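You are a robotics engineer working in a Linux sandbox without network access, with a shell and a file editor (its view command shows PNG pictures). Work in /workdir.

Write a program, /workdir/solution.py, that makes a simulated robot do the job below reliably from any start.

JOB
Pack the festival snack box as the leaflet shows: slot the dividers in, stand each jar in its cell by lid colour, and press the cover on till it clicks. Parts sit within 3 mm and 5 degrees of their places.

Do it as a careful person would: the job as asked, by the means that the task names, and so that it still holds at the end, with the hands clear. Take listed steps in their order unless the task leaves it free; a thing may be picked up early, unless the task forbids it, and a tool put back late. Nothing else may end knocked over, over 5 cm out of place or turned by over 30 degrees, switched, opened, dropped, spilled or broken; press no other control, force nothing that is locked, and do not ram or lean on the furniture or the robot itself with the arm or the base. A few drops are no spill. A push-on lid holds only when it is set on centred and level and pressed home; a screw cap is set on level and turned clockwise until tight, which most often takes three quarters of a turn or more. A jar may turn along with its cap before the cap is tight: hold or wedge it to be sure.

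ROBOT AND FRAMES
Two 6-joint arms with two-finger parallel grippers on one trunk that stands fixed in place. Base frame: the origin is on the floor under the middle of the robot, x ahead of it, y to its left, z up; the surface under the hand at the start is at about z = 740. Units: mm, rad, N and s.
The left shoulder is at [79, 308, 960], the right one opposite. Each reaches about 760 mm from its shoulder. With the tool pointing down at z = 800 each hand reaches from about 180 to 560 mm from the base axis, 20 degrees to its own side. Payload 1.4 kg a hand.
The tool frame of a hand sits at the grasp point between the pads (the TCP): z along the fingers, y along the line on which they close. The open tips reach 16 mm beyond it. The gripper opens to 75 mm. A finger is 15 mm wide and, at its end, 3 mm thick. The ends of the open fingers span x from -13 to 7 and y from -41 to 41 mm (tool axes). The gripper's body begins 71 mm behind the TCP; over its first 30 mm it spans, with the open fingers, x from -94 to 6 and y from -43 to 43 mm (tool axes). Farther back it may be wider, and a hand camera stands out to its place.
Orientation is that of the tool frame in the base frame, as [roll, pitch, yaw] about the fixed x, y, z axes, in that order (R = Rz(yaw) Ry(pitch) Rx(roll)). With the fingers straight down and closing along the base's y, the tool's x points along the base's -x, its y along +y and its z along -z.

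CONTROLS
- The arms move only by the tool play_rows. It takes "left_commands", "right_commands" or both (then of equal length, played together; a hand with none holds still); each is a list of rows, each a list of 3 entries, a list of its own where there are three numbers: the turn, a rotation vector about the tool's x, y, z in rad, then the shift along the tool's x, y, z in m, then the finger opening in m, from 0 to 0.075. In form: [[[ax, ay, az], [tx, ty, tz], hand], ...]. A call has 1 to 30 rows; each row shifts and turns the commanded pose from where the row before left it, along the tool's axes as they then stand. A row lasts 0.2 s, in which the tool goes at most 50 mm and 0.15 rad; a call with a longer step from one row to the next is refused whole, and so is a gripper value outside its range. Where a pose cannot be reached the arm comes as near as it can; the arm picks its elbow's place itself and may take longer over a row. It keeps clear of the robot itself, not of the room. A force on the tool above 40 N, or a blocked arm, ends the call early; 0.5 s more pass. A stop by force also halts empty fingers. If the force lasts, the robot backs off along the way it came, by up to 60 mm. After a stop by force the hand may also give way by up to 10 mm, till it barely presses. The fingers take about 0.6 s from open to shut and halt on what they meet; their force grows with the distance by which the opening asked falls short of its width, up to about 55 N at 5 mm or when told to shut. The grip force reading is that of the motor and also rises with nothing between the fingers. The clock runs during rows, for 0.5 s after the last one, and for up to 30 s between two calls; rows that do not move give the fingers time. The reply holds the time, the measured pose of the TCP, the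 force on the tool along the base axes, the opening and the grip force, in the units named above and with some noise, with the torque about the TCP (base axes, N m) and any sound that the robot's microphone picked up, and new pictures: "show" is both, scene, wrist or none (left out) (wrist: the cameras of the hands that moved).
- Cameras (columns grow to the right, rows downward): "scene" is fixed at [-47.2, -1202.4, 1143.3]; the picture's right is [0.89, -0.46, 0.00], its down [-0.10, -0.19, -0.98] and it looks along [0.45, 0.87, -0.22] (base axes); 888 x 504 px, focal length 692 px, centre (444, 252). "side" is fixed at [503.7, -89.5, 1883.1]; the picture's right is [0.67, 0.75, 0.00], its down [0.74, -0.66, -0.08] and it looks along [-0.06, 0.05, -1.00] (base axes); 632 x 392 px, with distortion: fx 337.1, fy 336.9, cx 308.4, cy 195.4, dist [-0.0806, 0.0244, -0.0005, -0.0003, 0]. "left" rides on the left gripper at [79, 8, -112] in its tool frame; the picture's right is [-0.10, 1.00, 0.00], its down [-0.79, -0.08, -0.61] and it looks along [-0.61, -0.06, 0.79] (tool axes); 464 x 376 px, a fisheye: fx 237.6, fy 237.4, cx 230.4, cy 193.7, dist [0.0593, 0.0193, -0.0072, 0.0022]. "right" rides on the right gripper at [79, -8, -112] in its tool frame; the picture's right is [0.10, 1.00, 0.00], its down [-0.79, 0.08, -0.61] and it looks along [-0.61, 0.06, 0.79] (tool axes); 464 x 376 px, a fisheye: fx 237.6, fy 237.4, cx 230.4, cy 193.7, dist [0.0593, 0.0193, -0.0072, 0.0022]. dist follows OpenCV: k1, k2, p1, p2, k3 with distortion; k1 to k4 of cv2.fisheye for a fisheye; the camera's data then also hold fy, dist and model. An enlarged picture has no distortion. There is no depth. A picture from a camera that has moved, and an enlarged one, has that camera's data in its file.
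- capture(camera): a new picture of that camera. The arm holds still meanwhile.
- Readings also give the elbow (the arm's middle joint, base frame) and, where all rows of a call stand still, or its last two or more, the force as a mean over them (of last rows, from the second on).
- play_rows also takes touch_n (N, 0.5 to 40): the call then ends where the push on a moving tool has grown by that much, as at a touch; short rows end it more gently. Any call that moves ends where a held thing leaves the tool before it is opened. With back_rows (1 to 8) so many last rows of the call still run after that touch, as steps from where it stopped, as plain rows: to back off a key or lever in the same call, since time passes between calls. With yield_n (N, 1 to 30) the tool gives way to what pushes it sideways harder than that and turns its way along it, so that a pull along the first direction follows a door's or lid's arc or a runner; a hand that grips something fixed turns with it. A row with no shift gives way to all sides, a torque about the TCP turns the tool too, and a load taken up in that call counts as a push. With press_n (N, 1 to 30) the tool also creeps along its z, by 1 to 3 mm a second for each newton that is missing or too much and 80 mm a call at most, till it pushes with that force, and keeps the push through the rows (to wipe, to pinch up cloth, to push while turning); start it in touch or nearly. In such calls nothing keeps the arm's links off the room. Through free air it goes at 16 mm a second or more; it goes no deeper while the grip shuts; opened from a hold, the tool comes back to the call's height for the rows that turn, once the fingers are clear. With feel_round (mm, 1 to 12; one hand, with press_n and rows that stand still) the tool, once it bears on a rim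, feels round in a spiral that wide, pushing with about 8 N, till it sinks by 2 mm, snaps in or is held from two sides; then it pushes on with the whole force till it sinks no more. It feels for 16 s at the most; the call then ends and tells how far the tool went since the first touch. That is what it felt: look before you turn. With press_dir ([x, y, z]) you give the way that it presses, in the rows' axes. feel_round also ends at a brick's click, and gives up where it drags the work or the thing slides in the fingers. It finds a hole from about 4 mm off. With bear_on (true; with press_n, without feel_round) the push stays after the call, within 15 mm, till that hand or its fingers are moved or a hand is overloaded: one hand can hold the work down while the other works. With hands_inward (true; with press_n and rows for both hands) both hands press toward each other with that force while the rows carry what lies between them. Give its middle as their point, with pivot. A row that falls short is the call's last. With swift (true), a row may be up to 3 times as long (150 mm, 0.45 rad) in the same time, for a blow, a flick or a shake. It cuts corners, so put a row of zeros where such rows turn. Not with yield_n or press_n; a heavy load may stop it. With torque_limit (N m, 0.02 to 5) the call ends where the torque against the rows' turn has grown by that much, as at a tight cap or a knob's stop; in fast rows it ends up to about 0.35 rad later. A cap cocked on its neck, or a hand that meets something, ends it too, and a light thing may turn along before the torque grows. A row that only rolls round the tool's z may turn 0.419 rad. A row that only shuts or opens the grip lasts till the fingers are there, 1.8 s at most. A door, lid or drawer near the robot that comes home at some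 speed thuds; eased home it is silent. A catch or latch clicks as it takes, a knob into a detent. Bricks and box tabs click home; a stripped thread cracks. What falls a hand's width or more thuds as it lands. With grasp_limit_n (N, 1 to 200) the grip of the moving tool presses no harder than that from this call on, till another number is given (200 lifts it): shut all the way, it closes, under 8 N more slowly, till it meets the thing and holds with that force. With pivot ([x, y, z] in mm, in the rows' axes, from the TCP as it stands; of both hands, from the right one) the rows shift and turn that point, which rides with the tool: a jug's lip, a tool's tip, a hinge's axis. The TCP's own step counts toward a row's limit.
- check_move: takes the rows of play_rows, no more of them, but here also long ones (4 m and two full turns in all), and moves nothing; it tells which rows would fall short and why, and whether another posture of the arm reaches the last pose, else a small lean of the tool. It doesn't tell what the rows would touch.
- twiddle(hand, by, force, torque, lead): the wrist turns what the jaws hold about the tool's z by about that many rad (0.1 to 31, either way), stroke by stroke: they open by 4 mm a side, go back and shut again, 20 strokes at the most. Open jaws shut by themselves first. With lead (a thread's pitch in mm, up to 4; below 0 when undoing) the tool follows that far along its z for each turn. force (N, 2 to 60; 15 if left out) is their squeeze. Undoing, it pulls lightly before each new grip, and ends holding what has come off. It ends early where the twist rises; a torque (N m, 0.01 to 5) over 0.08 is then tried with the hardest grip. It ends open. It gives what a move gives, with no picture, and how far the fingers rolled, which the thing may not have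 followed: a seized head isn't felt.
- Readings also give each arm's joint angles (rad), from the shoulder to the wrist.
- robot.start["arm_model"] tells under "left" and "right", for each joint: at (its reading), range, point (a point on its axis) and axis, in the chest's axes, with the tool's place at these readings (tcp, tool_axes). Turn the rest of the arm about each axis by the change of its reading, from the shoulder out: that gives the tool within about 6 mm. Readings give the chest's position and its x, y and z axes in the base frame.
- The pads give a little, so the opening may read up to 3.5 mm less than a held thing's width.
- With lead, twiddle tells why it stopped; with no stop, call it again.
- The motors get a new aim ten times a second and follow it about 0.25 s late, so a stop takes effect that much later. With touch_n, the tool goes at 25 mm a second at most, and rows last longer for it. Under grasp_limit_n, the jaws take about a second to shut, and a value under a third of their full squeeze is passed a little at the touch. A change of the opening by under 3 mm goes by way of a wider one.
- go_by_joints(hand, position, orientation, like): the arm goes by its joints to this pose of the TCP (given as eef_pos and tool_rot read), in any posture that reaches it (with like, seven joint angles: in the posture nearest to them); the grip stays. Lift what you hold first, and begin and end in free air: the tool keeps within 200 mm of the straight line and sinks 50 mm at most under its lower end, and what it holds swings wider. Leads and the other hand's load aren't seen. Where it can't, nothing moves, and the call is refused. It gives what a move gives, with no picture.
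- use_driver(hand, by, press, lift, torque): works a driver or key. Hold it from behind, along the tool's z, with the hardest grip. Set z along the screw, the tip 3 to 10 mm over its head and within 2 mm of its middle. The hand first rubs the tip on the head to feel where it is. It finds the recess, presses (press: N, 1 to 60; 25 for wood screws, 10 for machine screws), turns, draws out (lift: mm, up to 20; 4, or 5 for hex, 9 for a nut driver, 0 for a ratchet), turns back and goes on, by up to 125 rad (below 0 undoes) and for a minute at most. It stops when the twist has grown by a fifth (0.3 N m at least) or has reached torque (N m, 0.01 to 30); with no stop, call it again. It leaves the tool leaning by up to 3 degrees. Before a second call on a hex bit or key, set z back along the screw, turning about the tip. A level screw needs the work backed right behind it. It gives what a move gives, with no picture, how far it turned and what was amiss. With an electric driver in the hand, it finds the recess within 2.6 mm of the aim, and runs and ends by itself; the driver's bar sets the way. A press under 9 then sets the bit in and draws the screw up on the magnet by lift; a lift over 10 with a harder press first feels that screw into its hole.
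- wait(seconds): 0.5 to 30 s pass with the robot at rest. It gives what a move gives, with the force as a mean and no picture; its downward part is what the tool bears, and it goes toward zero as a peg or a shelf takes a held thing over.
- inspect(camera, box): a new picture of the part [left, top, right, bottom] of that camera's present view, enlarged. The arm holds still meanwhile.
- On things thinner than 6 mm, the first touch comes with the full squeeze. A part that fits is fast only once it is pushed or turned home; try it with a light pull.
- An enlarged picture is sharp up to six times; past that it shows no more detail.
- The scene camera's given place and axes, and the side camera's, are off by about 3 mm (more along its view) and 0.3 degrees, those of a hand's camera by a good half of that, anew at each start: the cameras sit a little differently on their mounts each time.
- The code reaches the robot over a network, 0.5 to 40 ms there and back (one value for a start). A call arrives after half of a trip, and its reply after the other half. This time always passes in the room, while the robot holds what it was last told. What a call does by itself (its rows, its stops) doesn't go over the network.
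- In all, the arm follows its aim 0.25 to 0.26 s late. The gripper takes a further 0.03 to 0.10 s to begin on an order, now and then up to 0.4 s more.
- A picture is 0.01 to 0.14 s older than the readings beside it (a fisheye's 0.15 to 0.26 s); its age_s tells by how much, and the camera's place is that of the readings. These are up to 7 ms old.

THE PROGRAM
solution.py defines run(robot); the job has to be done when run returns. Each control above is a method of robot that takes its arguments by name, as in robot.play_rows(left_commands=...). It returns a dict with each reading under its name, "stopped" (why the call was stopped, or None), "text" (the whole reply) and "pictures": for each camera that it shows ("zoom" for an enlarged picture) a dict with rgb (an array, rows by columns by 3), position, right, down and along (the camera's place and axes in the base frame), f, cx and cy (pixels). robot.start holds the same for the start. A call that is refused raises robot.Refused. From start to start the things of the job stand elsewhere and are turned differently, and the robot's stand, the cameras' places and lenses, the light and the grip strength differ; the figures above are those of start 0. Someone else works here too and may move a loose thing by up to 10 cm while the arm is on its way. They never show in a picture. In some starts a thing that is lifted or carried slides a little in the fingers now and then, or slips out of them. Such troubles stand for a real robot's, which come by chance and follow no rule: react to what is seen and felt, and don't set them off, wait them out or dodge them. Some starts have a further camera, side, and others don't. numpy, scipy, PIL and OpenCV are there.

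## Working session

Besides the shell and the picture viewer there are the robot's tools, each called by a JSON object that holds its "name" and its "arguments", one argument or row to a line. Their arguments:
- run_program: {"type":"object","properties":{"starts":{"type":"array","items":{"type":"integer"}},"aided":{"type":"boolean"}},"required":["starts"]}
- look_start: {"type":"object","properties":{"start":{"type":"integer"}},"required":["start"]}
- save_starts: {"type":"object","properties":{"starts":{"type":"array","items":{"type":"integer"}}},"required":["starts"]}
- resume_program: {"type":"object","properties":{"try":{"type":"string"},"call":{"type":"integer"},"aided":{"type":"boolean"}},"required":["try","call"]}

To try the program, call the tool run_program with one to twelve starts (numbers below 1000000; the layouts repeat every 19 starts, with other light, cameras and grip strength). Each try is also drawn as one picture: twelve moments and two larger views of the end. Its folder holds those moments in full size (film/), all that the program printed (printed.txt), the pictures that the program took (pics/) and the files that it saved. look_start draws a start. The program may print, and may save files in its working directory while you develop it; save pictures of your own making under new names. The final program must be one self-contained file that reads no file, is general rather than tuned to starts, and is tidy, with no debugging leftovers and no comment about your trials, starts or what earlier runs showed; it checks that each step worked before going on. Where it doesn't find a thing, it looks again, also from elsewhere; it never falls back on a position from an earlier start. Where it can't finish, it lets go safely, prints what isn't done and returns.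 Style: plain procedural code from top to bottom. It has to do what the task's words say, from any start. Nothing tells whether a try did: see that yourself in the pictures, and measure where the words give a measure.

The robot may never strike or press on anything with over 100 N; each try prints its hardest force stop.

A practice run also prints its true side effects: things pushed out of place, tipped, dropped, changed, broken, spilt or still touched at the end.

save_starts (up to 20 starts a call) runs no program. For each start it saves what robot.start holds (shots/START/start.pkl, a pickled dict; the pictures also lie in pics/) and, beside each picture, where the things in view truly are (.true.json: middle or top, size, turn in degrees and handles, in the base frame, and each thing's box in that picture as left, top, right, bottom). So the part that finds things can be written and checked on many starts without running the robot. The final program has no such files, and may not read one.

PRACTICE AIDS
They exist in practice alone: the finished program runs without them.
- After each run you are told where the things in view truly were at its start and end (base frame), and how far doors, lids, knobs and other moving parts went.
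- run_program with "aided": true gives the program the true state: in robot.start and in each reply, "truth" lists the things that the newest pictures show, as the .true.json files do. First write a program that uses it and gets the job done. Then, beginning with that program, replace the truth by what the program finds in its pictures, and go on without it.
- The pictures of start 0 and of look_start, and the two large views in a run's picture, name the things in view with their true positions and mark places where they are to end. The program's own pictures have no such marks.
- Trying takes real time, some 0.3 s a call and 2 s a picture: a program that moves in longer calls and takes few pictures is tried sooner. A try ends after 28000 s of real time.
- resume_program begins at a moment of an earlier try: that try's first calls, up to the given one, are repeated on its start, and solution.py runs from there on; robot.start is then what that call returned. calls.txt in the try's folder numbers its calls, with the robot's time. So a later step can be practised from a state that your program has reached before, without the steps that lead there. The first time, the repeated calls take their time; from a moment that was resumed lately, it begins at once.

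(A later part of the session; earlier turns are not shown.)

```bash
cd /workdir && cat src/p1* src/p2* src/p3*
```

```text
"""Packs the festival snack box: dividers, jars by lid colour, cover.

The hand cameras measure the parts by fitting their outlines. One Kalman filter holds the places of all
parts together with the errors of both arms' readings. Units are mm, rad and N.
"""
import itertools

import cv2
import numpy as np
from scipy.linalg import block_diag
from scipy.ndimage import correlate1d
from scipy.spatial import ConvexHull
from scipy.spatial.transform import Rotation

HANDS = ('left', 'right')
SIDE = {'left': 1.0, 'right': -1.0}
OTHER = {'left': 'right', 'right': 'left'}


# ---------------------------------------------------------------- frames

def rot(v):
    return cv2.Rodrigues(np.array(v, float))[0]


def rotvec(R):
    return Rotation.from_matrix(R).as_rotvec()


def frame(R, p):
    T = np.eye(4)
    T[:3, :3], T[:3, 3] = R, p
    return T


def inv(T):
    return frame(T[:3, :3].T, -T[:3, :3].T @ T[:3, 3])


def shift(x=0.0, y=0.0, z=0.0, yaw=0.0):
    return frame(rot([0, 0, yaw]), [x, y, z])


def rolled(angle):
    return frame(rot([angle, 0, 0]), 0)


def apply(T, P):
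    return np.asarray(P, float) @ T[:3, :3].T + T[:3, 3]


def twist(v):
    return frame(rot(v[3:]), v[:3])


def untwist(T):
    return np.r_[T[:3, 3], rotvec(T[:3, :3])]


def adjoint(T):
    """Carries a small shift and turn from the frame T into the frame in which T is given."""
    x, y, z = T[:3, 3]
    A = np.zeros((6, 6))
    A[:3, :3] = A[3:, 3:] = T[:3, :3]
    A[:3, 3:] = np.array([[0, -z, y], [z, 0, -x], [-y, x, 0]]) @ T[:3, :3]
    return A


def yaw_of(T):
    return np.arctan2(T[1, 0], T[0, 0])


def length(v, axis=None):
    return np.linalg.norm(v, axis=axis)


# ---------------------------------------------------------------- the arms' kinematics

SHOULDER = {hand: np.array([60.0, 300.0 * SIDE[hand], 960.0]) for hand in HANDS}
LINKS = np.array([[0, 0, 0], [20, 0, 0], [0, 0, 264], [245, 0, 60], [0, 0, -74], [0, 0, 0]], float)
AXES = np.array([[0, 0, 1], [0, 1, 0], [0, 1, 0], [0, 1, 0], [1, 0, 0], [0, 0, 1]], float)
TOOL_DOWN = np.diag([-1.0, 1.0, -1.0])
FLANGE = frame(TOOL_DOWN, [-44, 0, -166.3])
PAD = np.array([0.0, 0.0, 8.0])       # the point between the pads that is put on a part, in the tool's frame
LONGEST_SPAN = 513.5
JOINT_RANGE = np.radians([[-100, -60, -60, -82, -80, -112], [100, 100, 65, -7, 80, 112]])


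def tool_axes(heading, tilt=0.0, lean=0.0):
    """heading: the way from the camera to the fingers; tilt: fingers swung that way; lean: swung to its left."""
    return rot([0, 0, heading]) @ rot([lean, 0, 0]) @ rot([0, -tilt, 0]) @ TOOL_DOWN


def link_frames(hand, q):
    frames = [frame(np.eye(3), SHOULDER[hand])]
    for link, axis, angle in zip(LINKS, AXES, q):
        frames.append(frames[-1] @ frame(rot(axis * angle), link))
    return np.array(frames[1:] + [frames[-1] @ FLANGE])


def forward(hand, q):
    return link_frames(hand, q)[-1]


def inverse(hand, T):
    """The joint angles for a tool pose. A pose out of reach is drawn in toward the shoulder."""
    wrist = (T @ inv(FLANGE))[:3, 3] - SHOULDER[hand]
    swing = np.arctan2(wrist[1], wrist[0])
    M = rot([0, 0, -swing]) @ T[:3, :3] @ TOOL_DOWN
    pitch, lean, roll = np.arctan2(M[0, 2], M[2, 2]), -np.arcsin(M[1, 2]), np.arctan2(M[1, 0], M[1, 1])
    out = length(wrist[:2]) - LINKS[1, 0] - LINKS[4, 2] * np.sin(pitch)
    up = wrist[2] - LINKS[4, 2] * np.cos(pitch)
    out = min(out, np.sqrt(max(LONGEST_SPAN ** 2 - up ** 2, 0)))
    span, upper, fore = np.hypot(out, up), length(LINKS[2]), length(LINKS[3])
    at_shoulder = np.arccos(np.clip((upper ** 2 + span ** 2 - fore ** 2) / (2 * upper * span), -1, 1))
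    at_wrist = np.arccos(np.clip((fore ** 2 + span ** 2 - upper ** 2) / (2 * fore * span), -1, 1))
    shoulder = np.pi / 2 - np.arctan2(up, out) - at_shoulder
    forearm = at_wrist - np.arctan2(up, out) + np.arctan2(LINKS[3, 2], LINKS[3, 0])
    return np.array([swing, shoulder, forearm - shoulder, pitch - forearm, lean, roll])


def jacobian(hand, q, point=(0, 0, 0)):
    """Shift of a point of the tool and turn of the tool, in base axes, for each joint."""
    frames = link_frames(hand, q)
    axes = np.einsum('nij,nj->ni', frames[:6, :3, :3], AXES)
    return np.c_[np.cross(axes, apply(frames[-1], point) - frames[:6, :3, 3]), axes].T


def weight_torques(hand, q):
    """Rough torques of the arm's own weight on its joints, in N m."""
    frames = link_frames(hand, q)
    centres = np.vstack([frames[2:5, :3, 3], apply(frames[5], [0, 0, -70])])
    weights = np.outer([15, 10, 5, 7], [0, 0, -0.001])
    return np.array([np.cross(centres - T[:3, 3], weights)[max(j - 2, 0):].sum(0) @ T[:3, :3] @ AXES[j]
                     for j, T in enumerate(frames[:6])])


def band(hand, q):
    """The joints stick until the command leads them by this much."""
    return np.radians([0.48, 0.38 + 0.11 * weight_torques(hand, q)[1], 1.03, 0.9, 0.78, 0.83])


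def read_joints(reply, hand):
    """The joint angles of a reply, counted as above, and refined by the finer reading of the tool's place."""
    q = np.delete(np.array(reply[hand + '_joint angles'], float), 2) - np.array([0, 0, 1, 1, 1, 0]) * np.pi / 2
    q *= [-SIDE[hand], 1, 1, 1, SIDE[hand], SIDE[hand]]
    J = jacobian(hand, q)[:3]
    return q + J.T @ np.linalg.solve(J @ J.T + np.eye(3) * 140.0 ** 2, reply[hand + '_eef_pos'] - forward(hand, q)[:3, 3])


# ---------------------------------------------------------------- the parts of the kit

BOARD = 752.0                 # height given to the surface under the box; the arms are calibrated against it
BOX = (89.5, 118.6, 33.0)     # half depth, half width, height
FLOOR = 4.0
PITCH = 58.0
CELLS = PITCH * np.array([(x, y) for x in (1, 0, -1) for y in (1.5, 0.5, -0.5, -1.5)])
JAR = (22.0, 52.0)            # radius, height
HALF_LENGTH = {'long': 115.5, 'short': 86.5}
DIVIDER_HEIGHT = 28.0
COVER = (93.8, 123.3, 37.0)
COVER_SEAT = 27.0             # height of the cover's lower edge on the closed box
KNOB_TOP = 64.0
COLOURS = ('red', 'green', 'yellow', 'blue')
WEIGHT = dict(long=0.2, short=0.15, cover=1.9, **dict.fromkeys(COLOURS, 0.45))

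# Usual, lowest and highest tint (log R/G, log G/B) of each material.
PAINT = {
    'board':  ((0.03, 0.12), (-0.2, -0.2), (0.3, 0.5)),
    'ivory':  ((0.05, 0.2), (-0.15, -0.15), (0.3, 0.8)),
    'bright': ((0.05, 0.15), (-0.15, -0.15), (0.3, 0.7)),
    'maroon': ((0.95, 0.15), (0.35, -0.4), (2.6, 1.2)),
    'gold':   ((0.25, 1.0), (-0.05, 0.3), (0.55, 2.5)),
    'orange': ((0.7, 1.0), (0.3, 0.3), (1.2, 2.5)),
    'amber':  ((0.7, 1.0), (0.22, 0.3), (1.2, 2.5)),
    'red':    ((1.2, 0.0), (0.25, -0.4), (2.8, 0.5)),
    'green':  ((-0.9, 0.55), (-2.8, 0.05), (-0.15, 1.6)),
    'blue':   ((-0.6, -0.8), (-2.0, -2.0), (0.0, -0.15)),
    'yellow': ((0.2, 1.4), (-0.05, 0.35), (0.5, 3.0)),
    'brown':  ((0.3, 0.35), (-0.3, -0.3), (1.0, 1.5)),
    'hand':   ((0.05, 0.05), (-0.3, -0.3), (0.5, 0.8)),
}
PAINT_NUMBER = {paint: number for number, paint in enumerate(PAINT)}
LIT = [PAINT_NUMBER['bright'], PAINT_NUMBER['amber']]      # the dividers' top faces, which catch the light
USUAL, LOWEST, HIGHEST = np.array(list(PAINT.values())).transpose(1, 0, 2)


def solid(points, paint, traced=True, spacing=4.0):
    """A convex piece. Its marks lie along its edges: place, direction and the normals of the two faces."""
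    points = np.array(points, float)
    hull = ConvexHull(points)
    normals, marks = hull.equations[:, :3], []
    for i, neighbours in enumerate(hull.neighbors if traced else []):
        for k, j in enumerate(neighbours):
            if i < j and normals[i] @ normals[j] < 0.9999:
                a, b = points[np.delete(hull.simplices[i], k)]
                count = int(length(b - a) / spacing + 0.7)
                marks += [np.r_[a + (n + 0.5) / count * (b - a), (b - a) / length(b - a), normals[i], normals[j]]
                          for n in range(count)]
    planes = hull.equations[np.unique(hull.equations.round(4) + 0.0, axis=0, return_index=True)[1]]
    return dict(points=points, planes=planes, paint=PAINT_NUMBER[paint], marks=np.reshape(marks, (-1, 12)),
                middle=points.mean(0), radius=length(points - points.mean(0), 1).max())


def swollen(piece, margin):
    return dict(piece, planes=piece['planes'] - [0, 0, 0, margin])


def corners(xs, ys, zs):
    return np.array(list(itertools.product(xs, ys, zs)), float)


def rings(*sizes):
    turn = np.arange(32) * np.pi / 16
    return np.vstack([np.c_[r * np.cos(turn), r * np.sin(turn), np.full(32, z)] for r, z in sizes])


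def box_shape(x=BOX[0], y=BOX[1], top=BOX[2], wall=2.5, rib=4.85, deep=5.5, floor=FLOOR):
    shape = [solid(corners((-x, x), (-y, y), (0, floor)), 'gold', False)]
    for s in (-1, 1):
        shape += [solid(corners((s * x, s * (x - wall)), (-y, y), (floor, top)), 'maroon'),
                  solid(corners((-x, x), (s * y, s * (y - wall)), (floor, top)), 'maroon'),
                  solid(corners((s * x, s * (x + 10)), (-62, 62), (0, 6.5)), 'hand', False),
                  solid(corners((-54, 54), (s * y, s * (y + 10)), (0, 6.5)), 'hand', False)]
        for side in (-1, 1):
            cut = [(side * u, z) for u, z in ((1.8, floor), (rib, floor), (rib, top), (4.2, top), (1.8, top - 4))]
            shape += [solid([(s * (x - wall - d), at + u, z) for u, z in cut for d in (0, deep)], 'gold')
                      for at in (-PITCH, 0, PITCH)]
            shape += [solid([(at + u, s * (y - wall - d), z) for u, z in cut for d in (0, deep)], 'gold')
                      for at in (-PITCH / 2, PITCH / 2)]
    return shape


def jar_shape(colour, radius=JAR[0], neck=39.6, top=JAR[1], bevel=1.5, flat=20.0):
    return [solid(rings((radius, neck), (radius, top - bevel), (flat, top)), colour),
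            solid(rings((20.5, 0), (20.5, neck)), 'brown', False)]


def plate(cut, paint):
    return solid([(x, y, z) for x, z in cut for y in (-1.5, 1.5)], paint)


def long_shape(end=HALF_LENGTH['long'], top=DIVIDER_HEIGHT, mouth=3.8, bevel=2.5):
    shape = [plate([(s * x, z) for s in (-1, 1) for x, z in ((end - bevel, 0), (end, bevel), (end, 14))], 'ivory')]
    for a, b in itertools.pairwise((-2 * end, -PITCH, 0, PITCH, 2 * end)):
        cut = [(np.clip(x, -end, end), z) for u, z in ((1.8, 14), (1.8, top - 2.5), (mouth, top - 0.1), (mouth, top))
               for x in (a + u, b - u)]
        shape += [plate(cut[:6], 'ivory'), plate(cut[4:], 'bright')]
    return shape


def short_shape(end=HALF_LENGTH['short'], top=DIVIDER_HEIGHT, bevel=2.5, notch=2.0):
    shape = [plate([(x, z) for x in (-end, end) for z in (top - 0.1, top)], 'amber'),
             plate([(x, z) for x in (-end, end) for z in (14, top - 0.1)], 'orange'),
             plate([(s * (PITCH / 2 - notch), z) for s in (-1, 1) for z in (0, 14)], 'orange')]
    cut = ((PITCH / 2 + notch, 14), (PITCH / 2 + notch, 0), (end - bevel, 0), (end, bevel), (end, 14))
    return shape + [plate([(s * x, z) for x, z in cut], 'orange') for s in (-1, 1)]


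def flat_shape(shape, lit, rim):
    """A divider that lies on its side catches the light with its broad face."""
    plates = [piece['points'] for piece in shape if piece['paint'] not in LIT]
    return ([solid(points * [1, 0.03, 1] + [0, y, 0], lit) for points in plates for y in (-1.5, 1.5)]
            + [solid(points, rim, False) for points in plates])


def cover_shape(x=COVER[0], y=COVER[1], roof=COVER[2], top=KNOB_TOP, wall=3.2, band=4.4, head=14.9, stem=9.0, thick=9.6):
    shape = [solid(rings((stem, top - thick - 4), (head, top - thick), (head, top - 1.5), (head - 1.5, top)), 'gold', spacing=3),
             solid(rings((stem, roof + 4), (stem, top - thick - 4)), 'gold'),
             solid(rings((14, roof), (stem, roof + 4)), 'gold')]
    for s in (-1, 1):
        shape += [solid(corners((s * x, s * (x - wall)), (-y, y), (0, band)), 'gold'),
                  solid(corners((-x, x), (s * y, s * (y - wall)), (0, band)), 'gold'),
                  solid(corners((s * (x - wall), s * (x - 6)), (-58, 58), (8, 9)), 'gold')]
    return shape


def hand_shape(gap):
    """What a hand hides in the pictures, with a margin."""
    shape = [solid(corners((-94, 8), (-58, 58), (-110, -68)), 'hand', False),
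             solid(corners((-84, -4), (-40, 40), (-270, -110)), 'hand', False)]
    for s in (-1, 1):
        tip = corners((-5, 8), (s * (gap / 2 - 2), s * (gap / 2 + 5)), (18,))
        root = corners((-70, 8), (s * (gap / 2 - 1), s * (gap / 2 + 32)), (-70,))
        shape.append(solid(np.vstack([tip, root]), 'hand', False))
    return shape


SHAPES = dict(box=box_shape(), long=long_shape(), short=short_shape(), cover=cover_shape(),
              **{colour: jar_shape(colour) for colour in COLOURS})
SHAPES['flat long'] = flat_shape(SHAPES['long'], 'bright', 'board')
SHAPES['flat short'] = flat_shape(SHAPES['short'], 'amber', 'orange')
# The block that each kind fills, the corners of its underside, and the pieces of it that a hand must keep off.
BLOCK = {kind: solid(corners((-x, x), (-y, y), (0, z)), 'board', False) for kind, (x, y, z) in dict(
    box=BOX, cover=COVER, **{kind: (end, 1.5, DIVIDER_HEIGHT) for kind, end in HALF_LENGTH.items()}).items()}
BLOCK.update(dict.fromkeys(COLOURS, solid(rings((JAR[0], 0), JAR)[::2], 'board', False)))
FEET = {kind: block['points'][block['points'][:, 2] == 0] for kind, block in BLOCK.items()}
BULK = {kind: [block] for kind, block in BLOCK.items()}
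BULK.update(cover=[BLOCK['cover'], SHAPES['cover'][0]],
            box=[swollen(piece, 1.5) for piece in SHAPES['box'] if piece['paint'] == PAINT_NUMBER['maroon']])


def shape_of(kind, T):
    return SHAPES['flat ' + kind if kind in HALF_LENGTH and T[2, 2] < 0.7 else kind]


# ---------------------------------------------------------------- fitting a shape to a picture

def project(pic, P):
    return P[..., :2] / np.maximum(P[..., 2:], 1e-3) * pic['f'] + pic['centre']


def in_picture(pic, uv, margin=4):
    return np.all((uv > margin) & (uv < np.array(pic['rgb'].shape[1::-1]) - 1 - margin), -1)


def sample(image, uv):
    uv = np.clip(uv, -1e4, 1e4).astype(np.float32)
    return cv2.remap(image, uv[..., 0], uv[..., 1], cv2.INTER_LINEAR, borderMode=cv2.BORDER_REPLICATE)


def tint(rgb):
    return -np.diff(np.log(rgb + 8.0))


def likeness(tints, paint):
    odd = np.maximum(np.maximum(LOWEST[paint] - tints, tints - HIGHEST[paint]), 0).sum(-1)
    return np.exp(-(odd / 0.15) ** 2)


def cast(pic, scene, uv):
    """The paint and the number of the solid that each pixel sees. scene: (pose in the camera's frame, shape) pairs."""
    rays = np.c_[(uv - pic['centre']) / pic['f'], np.ones(len(uv))]
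    unit = rays / length(rays, 1)[:, None]
    depth, paint, owner = np.full(len(uv), 1e6), np.zeros(len(uv), int), np.full(len(uv), -1)
    for number, (T, piece) in enumerate((T, piece) for T, shape in scene for piece in shape):
        middle = apply(T, piece['middle'])
        near = np.flatnonzero((unit @ middle) ** 2 > middle @ middle - piece['radius'] ** 2)
        if len(near):
            normals = piece['planes'][:, :3] @ T[:3, :3].T
            slope = rays[near] @ normals.T + 1e-12
            meet = (normals @ T[:3, 3] - piece['planes'][:, 3]) / slope
            enter = np.where(slope < 0, meet, -1e9).max(1)
            hit = (enter > 0) & (enter < np.where(slope > 0, meet, 1e9).min(1)) & (enter < depth[near])
            depth[near[hit]], paint[near[hit]], owner[near[hit]] = enter[hit], piece['paint'], number
    return paint, owner


def outline(pic, T, shape, others):
    """The visible marks on a shape's outline: places, pixels, outward normals, and the paints inside and outside."""
    marks = np.vstack([np.c_[piece['marks'], np.full(len(piece['marks']), i)] for i, piece in enumerate(shape)])
    view = marks[:, :3] - inv(T)[:3, 3]
    P = apply(T, marks[:, :3])
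    uv = project(pic, P)
    keep = (np.sum(view * marks[:, 6:9], 1) * np.sum(view * marks[:, 9:12], 1) < 0) & (P[:, 2] > 20) & in_picture(pic, uv)
    marks, view, uv = marks[keep], view[keep], uv[keep]
    across = np.cross(view, marks[:, 3:6])
    across *= np.sign(np.sum(across * (marks[:, 6:9] + marks[:, 9:12]), 1))[:, None]
    normal = (across @ T[:3, :3].T)[:, :2]
    normal /= length(normal, 1)[:, None] + 1e-9
    seen = cast(pic, [(T, shape)] + others, np.vstack([uv + k * normal for k in (-1.6, -0.2, 0.5, 2.5)]))
    paint, owner = (a.reshape(4, len(uv)) for a in seen)
    keep = ((owner[1] == marks[:, 12]) & (paint[0] == paint[1]) & (paint[1] != paint[2]) & (paint[2] == paint[3])
            & (paint[2] != PAINT_NUMBER['hand']))
    return marks[keep, :3], uv[keep], normal[keep], paint[1, keep], paint[2, keep]


def edge_scores(pic, uv, normal, inner, outer, reach):
    """How well each place along the normals looks like the step from the inner paint to the outer, and where it lies."""
    steps = np.arange(-reach - 3, reach + 4)
    line = uv[:, None] + steps[:, None] * normal[:, None]
    along = normal[:, None, ::-1] * [1, -1]
    rgb = np.mean([sample(pic['rgb'], line + k * along) for k in (-1.5, -0.5, 0.5, 1.5)], 0)
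    inside, outside = (rgb[:, 1:-5] + rgb[:, 2:-4]) / 2, (rgb[:, 4:-2] + rgb[:, 5:-1]) / 2
    way = (USUAL[inner] - USUAL[outer]) * [1, 0.6]
    step = np.sum((tint(inside) - tint(outside)) * (way / (length(way, 1)[:, None] + 1e-9))[:, None], 2)
    brighter = np.log((inside.sum(2) + 24) / (outside.sum(2) + 24))
    alike, lit = length(way, 1)[:, None] < 0.1, np.isin(inner, LIT)[:, None]
    step = np.where(lit, np.maximum(step * ~alike, brighter), np.where(alike, np.abs(brighter), step))
    score = (np.tanh(np.maximum(step - 0.04, 0) / 0.2) * likeness(tint(inside), inner[:, None])
             * (0.6 + 0.4 * likeness(tint(outside), outer[:, None])))
    slope = correlate1d(length(rgb[:, 2:] - rgb[:, :-2], 2), [0.2, 0.6, 0.2], axis=1)
    before, here, after = slope[:, 1:-3], slope[:, 2:-2], slope[:, 3:-1]
    peak = (here >= before) & (here > after)
    return score * peak, steps[3:-3] + peak * 0.5 * (before - after) / np.minimum(before - 2 * here + after, -1e-6)


def best_match(score, J, z, scale):
    """A search by a shrinking cloud of guesses for the change of z that puts most marks on an edge."""
    rng = np.random.default_rng(0)
    score, J = score[::len(J) // 250 + 1], J[::len(J) // 250 + 1]
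    cloud = rng.normal(size=(1500, len(z))) * 1.3 * scale
    for blur in np.geomspace(max(0.35 * np.median(length(J, 1)) * scale, 1.2), 1.0, 6):
        width = int(2 * blur) + 1
        padded = np.pad(score, ((0, 0), (width + 1, width + 1)))
        soft = np.max([np.roll(padded, k, 1) * np.exp(-0.5 * (k / blur) ** 2) for k in range(-width, width + 1)], 0)
        at = np.clip(np.rint(cloud @ J.T).astype(int) + soft.shape[1] // 2, 0, soft.shape[1] - 1)
        merit = soft[np.arange(len(J)), at].mean(1) - 0.004 * np.sum((z + cloud) ** 2, 1)
        best = cloud[np.argsort(-merit)[:60]]
        pick = rng.integers(60, size=(3, 900))
        cloud = np.vstack([best, best[pick[0] // 3] + 0.5 * (best[pick[1]] - best[pick[2]])])
    return best[0]


def fit(views, shape, spread):
    """Moves a shape onto its outline in one or more views, by z times the columns of spread (one sigma each).

    A view is a picture, the shape's pose in the camera's frame, and the other things in that frame.
    Gives z, the information on it, the visible marks, and which of them lie on an edge.
    """
    unit = np.eye(spread.shape[1])
    z = np.zeros(len(unit))
    for scale in (1.0, 0.3, 0, 0):
        outlines = [(pic, T, *outline(pic, T @ twist(spread @ z), shape, others)) for pic, T, others in views]
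        marks = np.vstack([traced[2] for traced in outlines])
        if len(marks) < 8:
            return dict(z=z, info=0 * unit, marks=marks, good=np.zeros(len(marks), bool))
        nudges = [twist(spread @ (z + 0.01 * e)) for e in unit]
        J = np.hstack([[np.sum((project(pic, apply(T @ nudge, X)) - uv) * normal, 1) / 0.01 for nudge in nudges]
                       for pic, T, X, uv, normal, _, _ in outlines]).T
        sway = np.percentile(length(J, 1), 70) * scale
        score, exact = np.hstack([edge_scores(pic, *traced, int(np.clip(3 * sway + 3, 6, 90)))
                                  for pic, _, X, *traced in outlines if len(X)])
        dz = best_match(score, J, z, scale) if sway > 0.8 else 0 * z
        rows, noise = np.arange(len(J)), 0.5 ** 2 * max(1.0, len(J) / 25)
        for slack in (3.0, 2.0, 1.5, 1.2, 1.0):
            miss = exact - (J @ dz)[:, None]
            k = np.argmax(score * np.exp(-0.5 * (miss / (1.5 * slack)) ** 2), 1)
            weight = score[rows, k] / (1 + (miss[rows, k] / slack) ** 2) ** 2
            info = J.T @ (J * weight[:, None]) / noise
            dz = np.linalg.solve(info + unit, J.T @ (weight * exact[rows, k]) / noise - z)
        z = z + dz
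    good = (score[rows, k] > 0.2) & (np.abs(exact[rows, k] - J @ dz) < 1.5)
    for o, i in zip(outlines, np.split(rows, np.cumsum([len(o[2]) for o in outlines]))): o[0]['dbg'] = (o[3] + o[4] * (J @ dz)[i, None], good[i], o[2], (exact[rows, k] - J @ dz)[i], o[5], o[6], o[4])  # DEV
    return dict(z=z, info=info, marks=marks, good=good)


def share_of(found, kind, whole=False):
    """The share of the marks that lie on an edge.

    A divider looks alike all along, so no quarter of it may be amiss. To be seen whole it must show them all, and its notches.
    """
    good, (x, _, z) = found['good'], found['marks'].T
    share = good.sum() / max(len(good), 1)
    if kind not in HALF_LENGTH:
        return share
    groups = [good[np.digitize(x / HALF_LENGTH[kind], [-0.5, 0, 0.5]) == quarter] for quarter in range(4)]
    if whole:
        upright_edges = good[np.abs(z[:, None] - [0, DIVIDER_HEIGHT / 2, DIVIDER_HEIGHT]).min(1) > 0.5]
        return min(share, *(1.5 * group.sum() / max(len(group), 15) for group in groups + [upright_edges]))
    return min(share, *(1.7 * (group.sum() + 3) / (len(group) + 3) for group in groups))
```

```bash
cd /workdir && cat src/p4* src/p5*
```

```text
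# ---------------------------------------------------------------- what is known: the Kalman filter

# A joint's true angle differs from its reading by terms that go with: nothing, the load, the angle, the lead, chance.
JOINT_TERMS = np.radians([[0] * 6, [0] * 6, [0] * 6, [-0.21, -0.12, -0.08, -0.1, -0.16, -0.1], [0] * 6]).ravel()
JOINT_SIGMA = np.radians([[1.7] * 6, [0, 0.1, 0.1, 0.6, 0.6, 0], [0.4] * 6, [0.06] * 6, [0.15] * 6]).ravel()
SLIDE = [3.0, 0.3, 3.0, 0.01, 0.05, 0.01]


def camera_frame(shot):
    return frame(Rotation.from_matrix(np.c_[shot['right'], shot['down'], shot['along']]).as_matrix(), shot['position'])


def new_world(robot):
    w = dict(robot=robot, arm={}, value={}, at={}, parent={}, P=np.zeros((0, 0)),
             wanted={}, kind={}, doubts={}, fumbled=[], lost_at={}, packed={}, fixtures=[], area=np.zeros((0, 3)), heard='')
    for hand in HANDS:
        q = read_joints(robot.start, hand)
        lens = inv(forward(hand, q)) @ camera_frame(robot.start['pictures'][hand])
        w['arm'][hand] = dict(q=q, command=forward(hand, q), lead=np.zeros(6), gap=75.0, width=75.0, lens=lens, holds=None,
                              weight=0.0)
        set_state(w, hand + ' shoulder', shift(*SHOULDER[hand]), [4, 4, 10, 0.004, 0.004, 0.004])
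        set_state(w, hand + ' joints', JOINT_TERMS.copy(), JOINT_SIGMA)
        set_state(w, hand + ' camera', lens, [1.8, 1.8, 2.2, 0.004, 0.004, 0.004], hand)
    return w


def set_state(w, name, value, sigma, parent=None, H=None):
    """Gives an entry a new value with this uncertainty, beside what it takes over from other entries through H."""
    if name not in w['at']:
        w['at'][name] = slice(len(w['P']), len(w['P']) + len(sigma))
        w['P'] = np.pad(w['P'], (0, len(sigma)))
    at, P = w['at'][name], w['P']
    H = np.zeros((len(sigma), len(P))) if H is None else np.pad(H, ((0, 0), (0, len(P) - H.shape[1])))
    shared = H @ P
    P[at], P[:, at] = shared, shared.T
    P[at, at] = shared @ H.T
    w['value'][name], w['parent'][name] = value, parent
    loosen(w, name, sigma)


def loosen(w, name, sigma):
    """Adds uncertainty to an entry: in its own axes, or for a held part in those of the tool, about the pads."""
    spread = np.diag(sigma)
    if name in w['kind'] and w['parent'][name]:
        spread = adjoint(inv(w['value'][name]) @ shift(*PAD)) @ spread
    w['P'][w['at'][name], w['at'][name]] += spread @ spread.T


def own_sigma(T, sigma):
    """An uncertainty along a part, across it and up, turned into the part's own axes."""
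    R = (shift(yaw=-yaw_of(T)) @ T)[:3, :3]
    return np.sqrt(np.square(sigma) @ block_diag(R, R) ** 2)


def set_resting(w, name, T, sigma):
    set_state(w, name, T, own_sigma(T, sigma))


def joint_terms(hand, q, lead):
    factors = (np.ones(6), weight_torques(hand, q) - [0, 10, 6, 0, 0, 0], q, np.clip(lead / band(hand, q), -1, 1), np.ones(6))
    return np.hstack([np.diag(factor) for factor in factors])


def locate(w, name):
    """The pose of a hand, a camera or a part, and how it moves, in its own axes, with the filter's entries."""
    if name is None:
        return np.eye(4), np.zeros((6, len(w['P'])))
    if name in HANDS:
        terms = joint_terms(name, w['arm'][name]['q'], w['arm'][name]['lead'])
        q = w['arm'][name]['q'] + terms @ w['value'][name + ' joints']
        parent, at, own = name + ' shoulder', w['at'][name + ' joints'], shift(*-SHOULDER[name]) @ forward(name, q)
        moves = block_diag(own[:3, :3].T, own[:3, :3].T) @ jacobian(name, q) @ terms
    else:
        parent, at, own, moves = w['parent'][name], w['at'][name], w['value'][name], np.eye(6)
    T, H = locate(w, parent)
    H = adjoint(inv(own)) @ H
    H[:, at] += moves
    return T @ own, H


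def pose(w, name):
    return locate(w, name)[0]


def relate(w, seen_from, name):
    (A, HA), (B, HB) = locate(w, seen_from), locate(w, name)
    return inv(A) @ B, HB - adjoint(inv(B) @ A) @ HA


def place_of(w, name):
    return inv(pose(w, 'box')) @ pose(w, name)


def correct(w, H, spread, z, info):
    """Takes in a measurement: what H describes was found at spread @ z, where spread @ spread.T was its covariance."""
    gain = w['P'] @ H.T @ np.linalg.inv(spread).T
    unit = np.eye(len(z))
    P = w['P'] - gain @ (unit - np.linalg.inv(unit + info)) @ gain.T
    w['P'] = (P + P.T) / 2
    change = gain @ z
    for name, value in w['value'].items():
        step = change[w['at'][name]]
        w['value'][name] = value @ twist(step) if value.ndim == 2 else value + step


def note_joints(w, hand, q, lead):
    """Takes in a new posture; the chance term of the joints' errors fades with the way gone."""
    arm = w['arm'][hand]
    kept = np.exp(-0.03 - length(q - arm['q']) / 0.6)
    at = slice(w['at'][hand + ' joints'].stop - 6, w['at'][hand + ' joints'].stop)
    w['value'][hand + ' joints'][-6:] *= kept
    w['P'][at] *= kept
    w['P'][:, at] *= kept
    w['P'][at, at] += np.diag(JOINT_SIGMA[-6:] ** 2) * (1 - kept ** 2)
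    arm.update(q=q, lead=lead)


def scene_of(w, pic, without=None):
    """All known parts and both hands in the camera's frame."""
    to_camera = inv(pose(w, pic['camera']) @ pic['turn'])
    parts = [(pose(w, name), kind) for name, kind in w['kind'].items() if name != without]
    return ([(to_camera @ T, shape_of(kind, T)) for T, kind in parts]
            + [(to_camera @ pose(w, hand), pic['hands'][hand]) for hand in HANDS])


def measure(w, pic, name, least=None, count=10, surprise=6.0):
    """Looks for a part near its known place. Where enough of its outline is there, the filter takes that in."""
    kind, (T, H) = w['kind'][name], relate(w, pic['camera'], name)
    blur = np.diag([0.15, 0.15, 0.15, 0.001, 0.001, 0.001]) ** 2
    spread = np.linalg.cholesky(H @ w['P'] @ H.T + blur)
    found = fit([(pic, inv(pic['turn']) @ T, scene_of(w, pic, name))], shape_of(kind, pose(w, name)), spread)
    share, least = share_of(found, kind, least is not None), least or (0.6 if kind in COLOURS else 0.45)
    seen = share >= least and found['good'].sum() >= count and length(found['z']) < surprise
    pic.setdefault('fits', []).append((name, seen, dict(found, share=share, count=found['good'].sum(), marks=len(found['good'])), pic.pop('dbg', None)))  # DEV
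    if seen:
        correct(w, H, spread, found['z'], found['info'])
        pic['seen'].add(name)
    elif len(found['good']) >= (25 if kind in COLOURS else 80) and share < 0.35 and length(T[:3, 3]) < 400:
        pic['missed'].add(name)
    return seen


def measure_all(w, pic):
    """Measures every known part, the box first. A held part that is not where it was may have slid in the fingers."""
    eye = pose(w, pic['camera'])[:3, 3]
    for name in sorted(w['kind'], key=lambda name: (name != 'box', length(pose(w, name)[:3, 3] - eye))):
        if not w['parent'][name]:
            measure(w, pic, name)
        elif not measure(w, pic, name, surprise=3.5):
            loosen(w, name, SLIDE)
            measure(w, pic, name)


def picture_of(w, hand, shot):
    arm = w['arm'][hand]
    return dict(rgb=shot['rgb'].astype(np.float32), f=shot['f'], centre=np.array([shot['cx'], shot['cy']]) - 0.5,
                camera=hand + ' camera', turn=inv(forward(hand, arm['q']) @ arm['lens']) @ camera_frame(shot),
                hands={h: hand_shape(w['arm'][h]['width']) for h in HANDS}, seen=set(), missed=set())


def forget(w, name, offset=0.0):
    w['lost_at'][name] = np.r_[pose(w, name)[:2, 3] + offset, BOARD]
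    del w['kind'][name]


def look(w, hand, toward=None, half=150):
    """Takes a picture with a hand's camera, measures the known parts in it and looks for the missing ones."""
    whole = w['robot'].start['pictures'][hand]
    middle = np.array([whole['cx'], 0])
    if toward is not None:
        ray = apply(inv(pose(w, hand + ' camera')), toward)
        middle = [whole['cx'], whole['cy']] + whole['f'] * np.arccos(ray[2] / length(ray)) * ray[:2] / (length(ray[:2]) + 1e-9)
    u, v = np.clip(middle, half, np.array(whole['rgb'].shape[1::-1]) - half).astype(int).tolist()
    reply = w['robot'].inspect(camera=hand, box=[u - half, v - half, u + half, v + half])
    pic = picture_of(w, hand, reply['pictures']['zoom'])
    measure_all(w, pic)
    w['doubts'].update(dict.fromkeys(pic['seen'], 0))
    for name in sorted(pic['missed'] - pic['seen'] - {'box'} - set(w['packed'])) if toward is None else ():
        w['doubts'][name] += 2 if w['kind'][name] in COLOURS else 1
        if w['doubts'][name] >= 2 and not w['parent'][name]:
            forget(w, name)
    pic['eye'] = pose(w, pic['camera']) @ pic['turn']
    discover(w, pic)
    pic['scene'] = scene_of(w, pic)
    return pic


# ---------------------------------------------------------------- moving

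SAG = np.radians([0, -0.25, -0.05, -0.17, 0, 0])
DRAG = 0.88                   # share of the band by which a moving joint trails
STIFFNESS = np.array([80, 80, 80, 10, 10, 10]) * 1000.0
CRUISE = BOARD + 145
STRETCHED = -0.75             # beyond this elbow angle the hand comes down on an arc, not plumb
OVERRUN = 100.0               # how far a travelling hand goes on before a stop takes effect
FINGER = np.array([(x, y, 16 - h) for h in (0, 8, 16, 24, 32, 40, 50, 62, 76)
                   for x, thick in ((-2 - 0.75 * h, 0.35), (2.5 - 0.4 * h, 0.35), (7, 0.1)) for y in (0, 3.5 + thick * h)])
GRIPPER_BODY = corners((-94, -44, 6), (-58, -20, 20, 58), (-71, -110))
CAMERA_BODY = corners((-16, 0, 16), (-16, 16), (-16, 0, 16))


class Slipped(Exception):
    """The part has left the fingers."""


def joints_for(w, hand, T, rough=False):
    """The joint readings at which the tool truly is at T."""
    true = inverse(hand, shift(*SHOULDER[hand]) @ inv(w['value'][hand + ' shoulder']) @ T)
    errors = w['value'][hand + ' joints']
    return true - (errors[:6] if rough else joint_terms(hand, true - errors[:6], np.zeros(6)) @ errors)


def note_reply(w, hand, reply):
    arm = w['arm'][hand]
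    q = read_joints(reply, hand)
    note_joints(w, hand, q, inverse(hand, arm['command']) - SAG - q)
    arm.update(width=reply[hand + '_width'], force=np.array(reply[hand + '_force']))
    w['heard'] += str(reply.get('heard', ''))


def reset_commands(w):
    """After a stop the commanded poses are not known; this sets them to where the tools are."""
    for hand, arm in w['arm'].items():
        arm['command'] = forward(hand, arm['q'])
        try:
            note_reply(w, hand, w['robot'].go_by_joints(
                hand=hand, position=arm['command'][:3, 3].tolist(),
                orientation=Rotation.from_matrix(arm['command'][:3, :3]).as_euler('xyz').tolist()))
        except w['robot'].Refused:
            pass


def play(w, hand, aims):
    """Commands these joint angles in turn, and lets the arm come to rest. False if the robot stopped short."""
    arm, start, steps, done = w['arm'][hand], pose(w, hand), [], True
    for aim in aims:
        goal = forward(hand, aim + SAG + arm['weight'] * jacobian(hand, aim, PAD)[2] / STIFFNESS)
        way = untwist(inv(arm['command']) @ goal)
        for left in range(int(max(length(way[:3]) / 48, length(way[3:]) / 0.145)) + 1, 0, -1):
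            steps.append((untwist(inv(arm['command']) @ goal) / left / [1000, 1000, 1000, 1, 1, 1]).round(4))
            arm['command'] = arm['command'] @ frame(rot(steps[-1][3:]), steps[-1][:3] * 1000)
    rows = [[step[3:].tolist(), step[:3].tolist(), arm['gap'] / 1000] for step in steps + [np.zeros(6)] * 3]
    while rows and done:
        reply = w['robot'].play_rows(**{hand + '_commands': rows[:30]})
        note_reply(w, hand, reply)
        rows, done = rows[30:], not reply['stopped'] and 'out of reach' not in reply['text']
    if not done:
        reset_commands(w)
    if arm['holds'] and arm['width'] < 0.3 * arm['grip']['width']:
        way_back = (start - pose(w, hand))[:2, 3]
        forget(w, arm['holds'], way_back * min(1, OVERRUN / (length(way_back) + 1)))
        arm.update(holds=None, weight=0.0)
        raise Slipped
    return done


def set_gap(w, hand, gap):
    w['arm'][hand]['gap'] = gap
    play(w, hand, [])


def eased(rows):
    """Shares of a way, one a row, that start and end gently; at top speed the way would take so many rows."""
    share = np.linspace(0, 1, int(1.5 * rows) + 4)[1:, None]
    return share ** 2 * (3 - 2 * share)


def leg(w, hand, start, goal, speed, straight=True):
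    """Joint angles, one set a row, that take the tool from start to goal. speed: mm a row at the most."""
    way = untwist(inv(start) @ goal)
    share = eased(max(length(way[:3]) / speed, length(way[3:]) / 0.13))
    if straight:
        return [joints_for(w, hand, start @ twist(way * s)) for s in share]
    return list(joints_for(w, hand, start) * (1 - share) + joints_for(w, hand, goal) * share)


def follow(w, hand, path, wiggle=0.0):
    """Takes the joints along a path, each led by what its friction takes. A wiggle of the wrist helps a part to slide in."""
    arm, aims = w['arm'][hand], []
    lead = arm['lead'] - arm['weight'] * jacobian(hand, arm['q'], PAD)[2] / STIFFNESS
    sense = np.clip(lead / band(hand, arm['q']) / DRAG, -1, 1)
    wiggle = np.broadcast_to(wiggle, len(path))
    for row, (last, q) in enumerate(itertools.pairwise([joints_for(w, hand, pose(w, hand))] + path)):
        sense = np.clip(sense + (q - last) / 0.0015, -1, 1)
        if wiggle[row]:
            sense[3:] = np.minimum(wiggle[row], [9, 9, 1.4]) * (-1) ** ((row + np.arange(3)) // 2) * (row < len(path) - 1)
        aims.append(q + sense * DRAG * (band(hand, q) - w['value'][hand + ' joints'][18:24]))
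    return play(w, hand, aims)


def move(w, hand, goal, speed=15.0, wiggle=0.0):
    return follow(w, hand, leg(w, hand, pose(w, hand), goal, speed), wiggle)


def misfit(T, goal, points):
    """How far the points lie from where they would be at the goal: sideways, and in height."""
    miss = apply(T, points) - apply(goal, points)
    return length(miss[:, :2], 1).max(), np.abs(miss[:, 2]).max()


def settle(w, hand, goal, points, within):
    """Brings these points of the tool to the goal. A fading to and fro of the command frees the wrist from its friction."""
    bias = np.zeros(6)
    for _ in range(5):
        here = pose(w, hand)
        sideways, height = misfit(here, goal, points)
        if sideways < within and height < 3.5:
            return True
        q, far = joints_for(w, hand, here), sideways > 6 or height > 3.5
        weights = np.r_[np.tile([1, 1, 1 if far else 0.2], len(points)) / np.sqrt(len(points)), [80 if far else 20] * 3]
        J = weights[:, None] * np.vstack([jacobian(hand, q, point)[:3] for point in points] + [jacobian(hand, q)[3:]])
        miss = weights * np.r_[(apply(goal, points) - apply(here, points)).ravel(), rotvec(goal[:3, :3] @ here[:3, :3].T)]
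        if far:
            step = np.linalg.solve(J.T @ J + np.diag([1, 1, 12.0 ** 2, 1, 1, 1]), J.T @ miss)
            follow(w, hand, list(q + step * eased(min(max(sideways, height) / 3, 10))))
            continue
        free = np.array([1, 0, 0, 1, 1, 1])
        for least in ([2, 0, 0, 0, 0, 0], 0.3, 0):
            step = np.linalg.lstsq(J * free, miss, rcond=1e-6)[0]
            free = free * (np.abs(step) * length(J, 0) >= least)
        swings = np.r_[np.repeat(np.linspace(1.4, 0.7, 6) * (-1) ** np.arange(6), 2), 0]
        play(w, hand, [q + step + (swing * band(hand, q) - bias) * free for swing in swings])
        bias += 0.4 * (joints_for(w, hand, pose(w, hand)) - q - step) * free
    return False


def hand_points(w, hand, gap):
    """Points on the fingers, the gripper's body and the camera, in the tool's frame."""
    finger = FINGER + [0, gap / 2, 0]
    return np.vstack([finger, finger * [1, -1, 1], GRIPPER_BODY, CAMERA_BODY + w['arm'][hand]['lens'][:3, 3]])


def obstacles(w, without=None):
    """The planes that bound each thing standing about."""
    return w['fixtures'] + [piece['planes'] @ inv(w['value'][name]) for name, kind in w['kind'].items()
                            if name != without and w['parent'][name] is None for piece in BULK[kind]]


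def clearance(points, things):
    if not things:
        return np.inf
    planes = np.vstack(things)
    firsts = np.cumsum([0] + [len(thing) for thing in things[:-1]])
    return np.maximum.reduceat(points @ planes[:, :3].T + planes[:, 3], firsts, axis=1).min()


def raised(T, height):
    return shift(z=max(height - T[2, 3], 0)) @ T


def backed(tool, distance):
    """The tool drawn back upward, in the plane between its fingers."""
    up = [0, 0, 1] - tool[2, 1] * tool[:3, 1]
    return shift(*up * distance / length(up)) @ tool


def rest_pose(hand):
    return frame(tool_axes(0.9 * SIDE[hand]), SHOULDER[hand] + [130, 200 * SIDE[hand], 20])


def travel_height(w, hand, start, end):
    """The height at which the hand and its load pass over everything, however they swing on the way."""
    points, held = hand_points(w, hand, 75), w['arm'][hand]['holds']
    if held:
        points = np.vstack([points, apply(w['value'][held], BLOCK[w['kind'][held]]['points'])])
    postures = np.linspace(inverse(hand, raised(start, CRUISE)), inverse(hand, raised(end, CRUISE)), 12)
    return CRUISE + max(BOARD + KNOB_TOP + 8 - min(apply(forward(hand, q), points)[:, 2].min() for q in postures), 0)


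def travel(w, hand, goal):
    """Takes the hand to the goal over the top of everything."""
    for _ in range(3):
        here = pose(w, hand)
        if length((here - goal)[:2, 3]) < 10 and length(untwist(inv(here) @ goal)[3:]) < 0.1:
            return move(w, hand, goal, 25)
        height = travel_height(w, hand, here, goal)
        start, end = raised(here, height), raised(goal, height)
        swing, _, elbow = joints_for(w, hand, goal)[:3]
        if elbow < STRETCHED:
            end = shift(*rot([0, 0, swing]) @ [-0.25 * (end - goal)[2, 3], 0, 0]) @ end
        path = leg(w, hand, here, start, 35) if here[2, 3] < height - 5 else []
        path += leg(w, hand, start, end, 42, straight=False)
        path += leg(w, hand, end, goal, 25, elbow > STRETCHED) if goal[2, 3] < height else []
        if follow(w, hand, path):
            return True
    return False


def park(w, hand):
    if length((pose(w, hand) - rest_pose(hand))[:3, 3]) > 40:
        travel(w, hand, rest_pose(hand))


def strain(w, hand, T):
    """How awkward a pose is for the arm; infinite out of reach."""
    q = joints_for(w, hand, T, rough=True)
    if np.any(q < JOINT_RANGE[0]) or np.any(q > JOINT_RANGE[1]):
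        return np.inf
    return (max(-0.6 - q[2], 0) / 0.3) ** 2 + (max(-0.82 - q[2], 0) / 0.06) ** 2 + q[4] ** 2 + 0.1 * q[5] ** 2


def view_pose(w, hand, point, distance, turn, tilt, things):
    """The steepest pose from which the hand's camera sees the point past the fingers, or None."""
    heading = np.arctan2(*(point - SHOULDER[hand])[1::-1]) + turn
    for tilt in np.arange(tilt, 0.95, 0.05):
        R = tool_axes(heading, tilt)
        T = frame(R, point - R @ (w['arm'][hand]['lens'][:3, 3] + distance * np.array([-0.31, 0, 0.95])))
        T = raised(T, BOARD + 110)
        if strain(w, hand, T) < 1.5 and clearance(apply(T, hand_points(w, hand, 75)), things) > 25:
            return T
    return None


def view(w, hand, point, distance, turn=0.0, tilt=0.0):
    """Goes and looks at a point. Gives the picture, or None if the hand has no view of it."""
    goal = view_pose(w, hand, np.array(point), distance, turn, tilt, obstacles(w))
    if goal is None:
        return None
    park(w, OTHER[hand])
    w['arm'][hand]['gap'] = 75.0
    travel(w, hand, goal)
    return look(w, hand)


def watch(w, hand, point):
    """Brings the other hand's camera to where it sees this hand's work from the side. False if there is no such place."""
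    helper, held = OTHER[hand], w['arm'][hand]['holds']
    busy = [(hand, piece) for piece in hand_shape(75)] + ([(held, BLOCK[w['kind'][held]])] if held else [])
    things = obstacles(w) + [swollen(piece, 45)['planes'] @ inv(pose(w, name)) for name, piece in busy]
    for distance in (380, 430, 480, 540):
        goal = view_pose(w, helper, point, distance, 0, 0.65, things)
        if goal is not None:
            w['arm'][helper]['gap'] = 75.0
            if length((pose(w, helper) - goal)[:3, 3]) > 20:
                travel(w, helper, goal)
            return True
    return False
```

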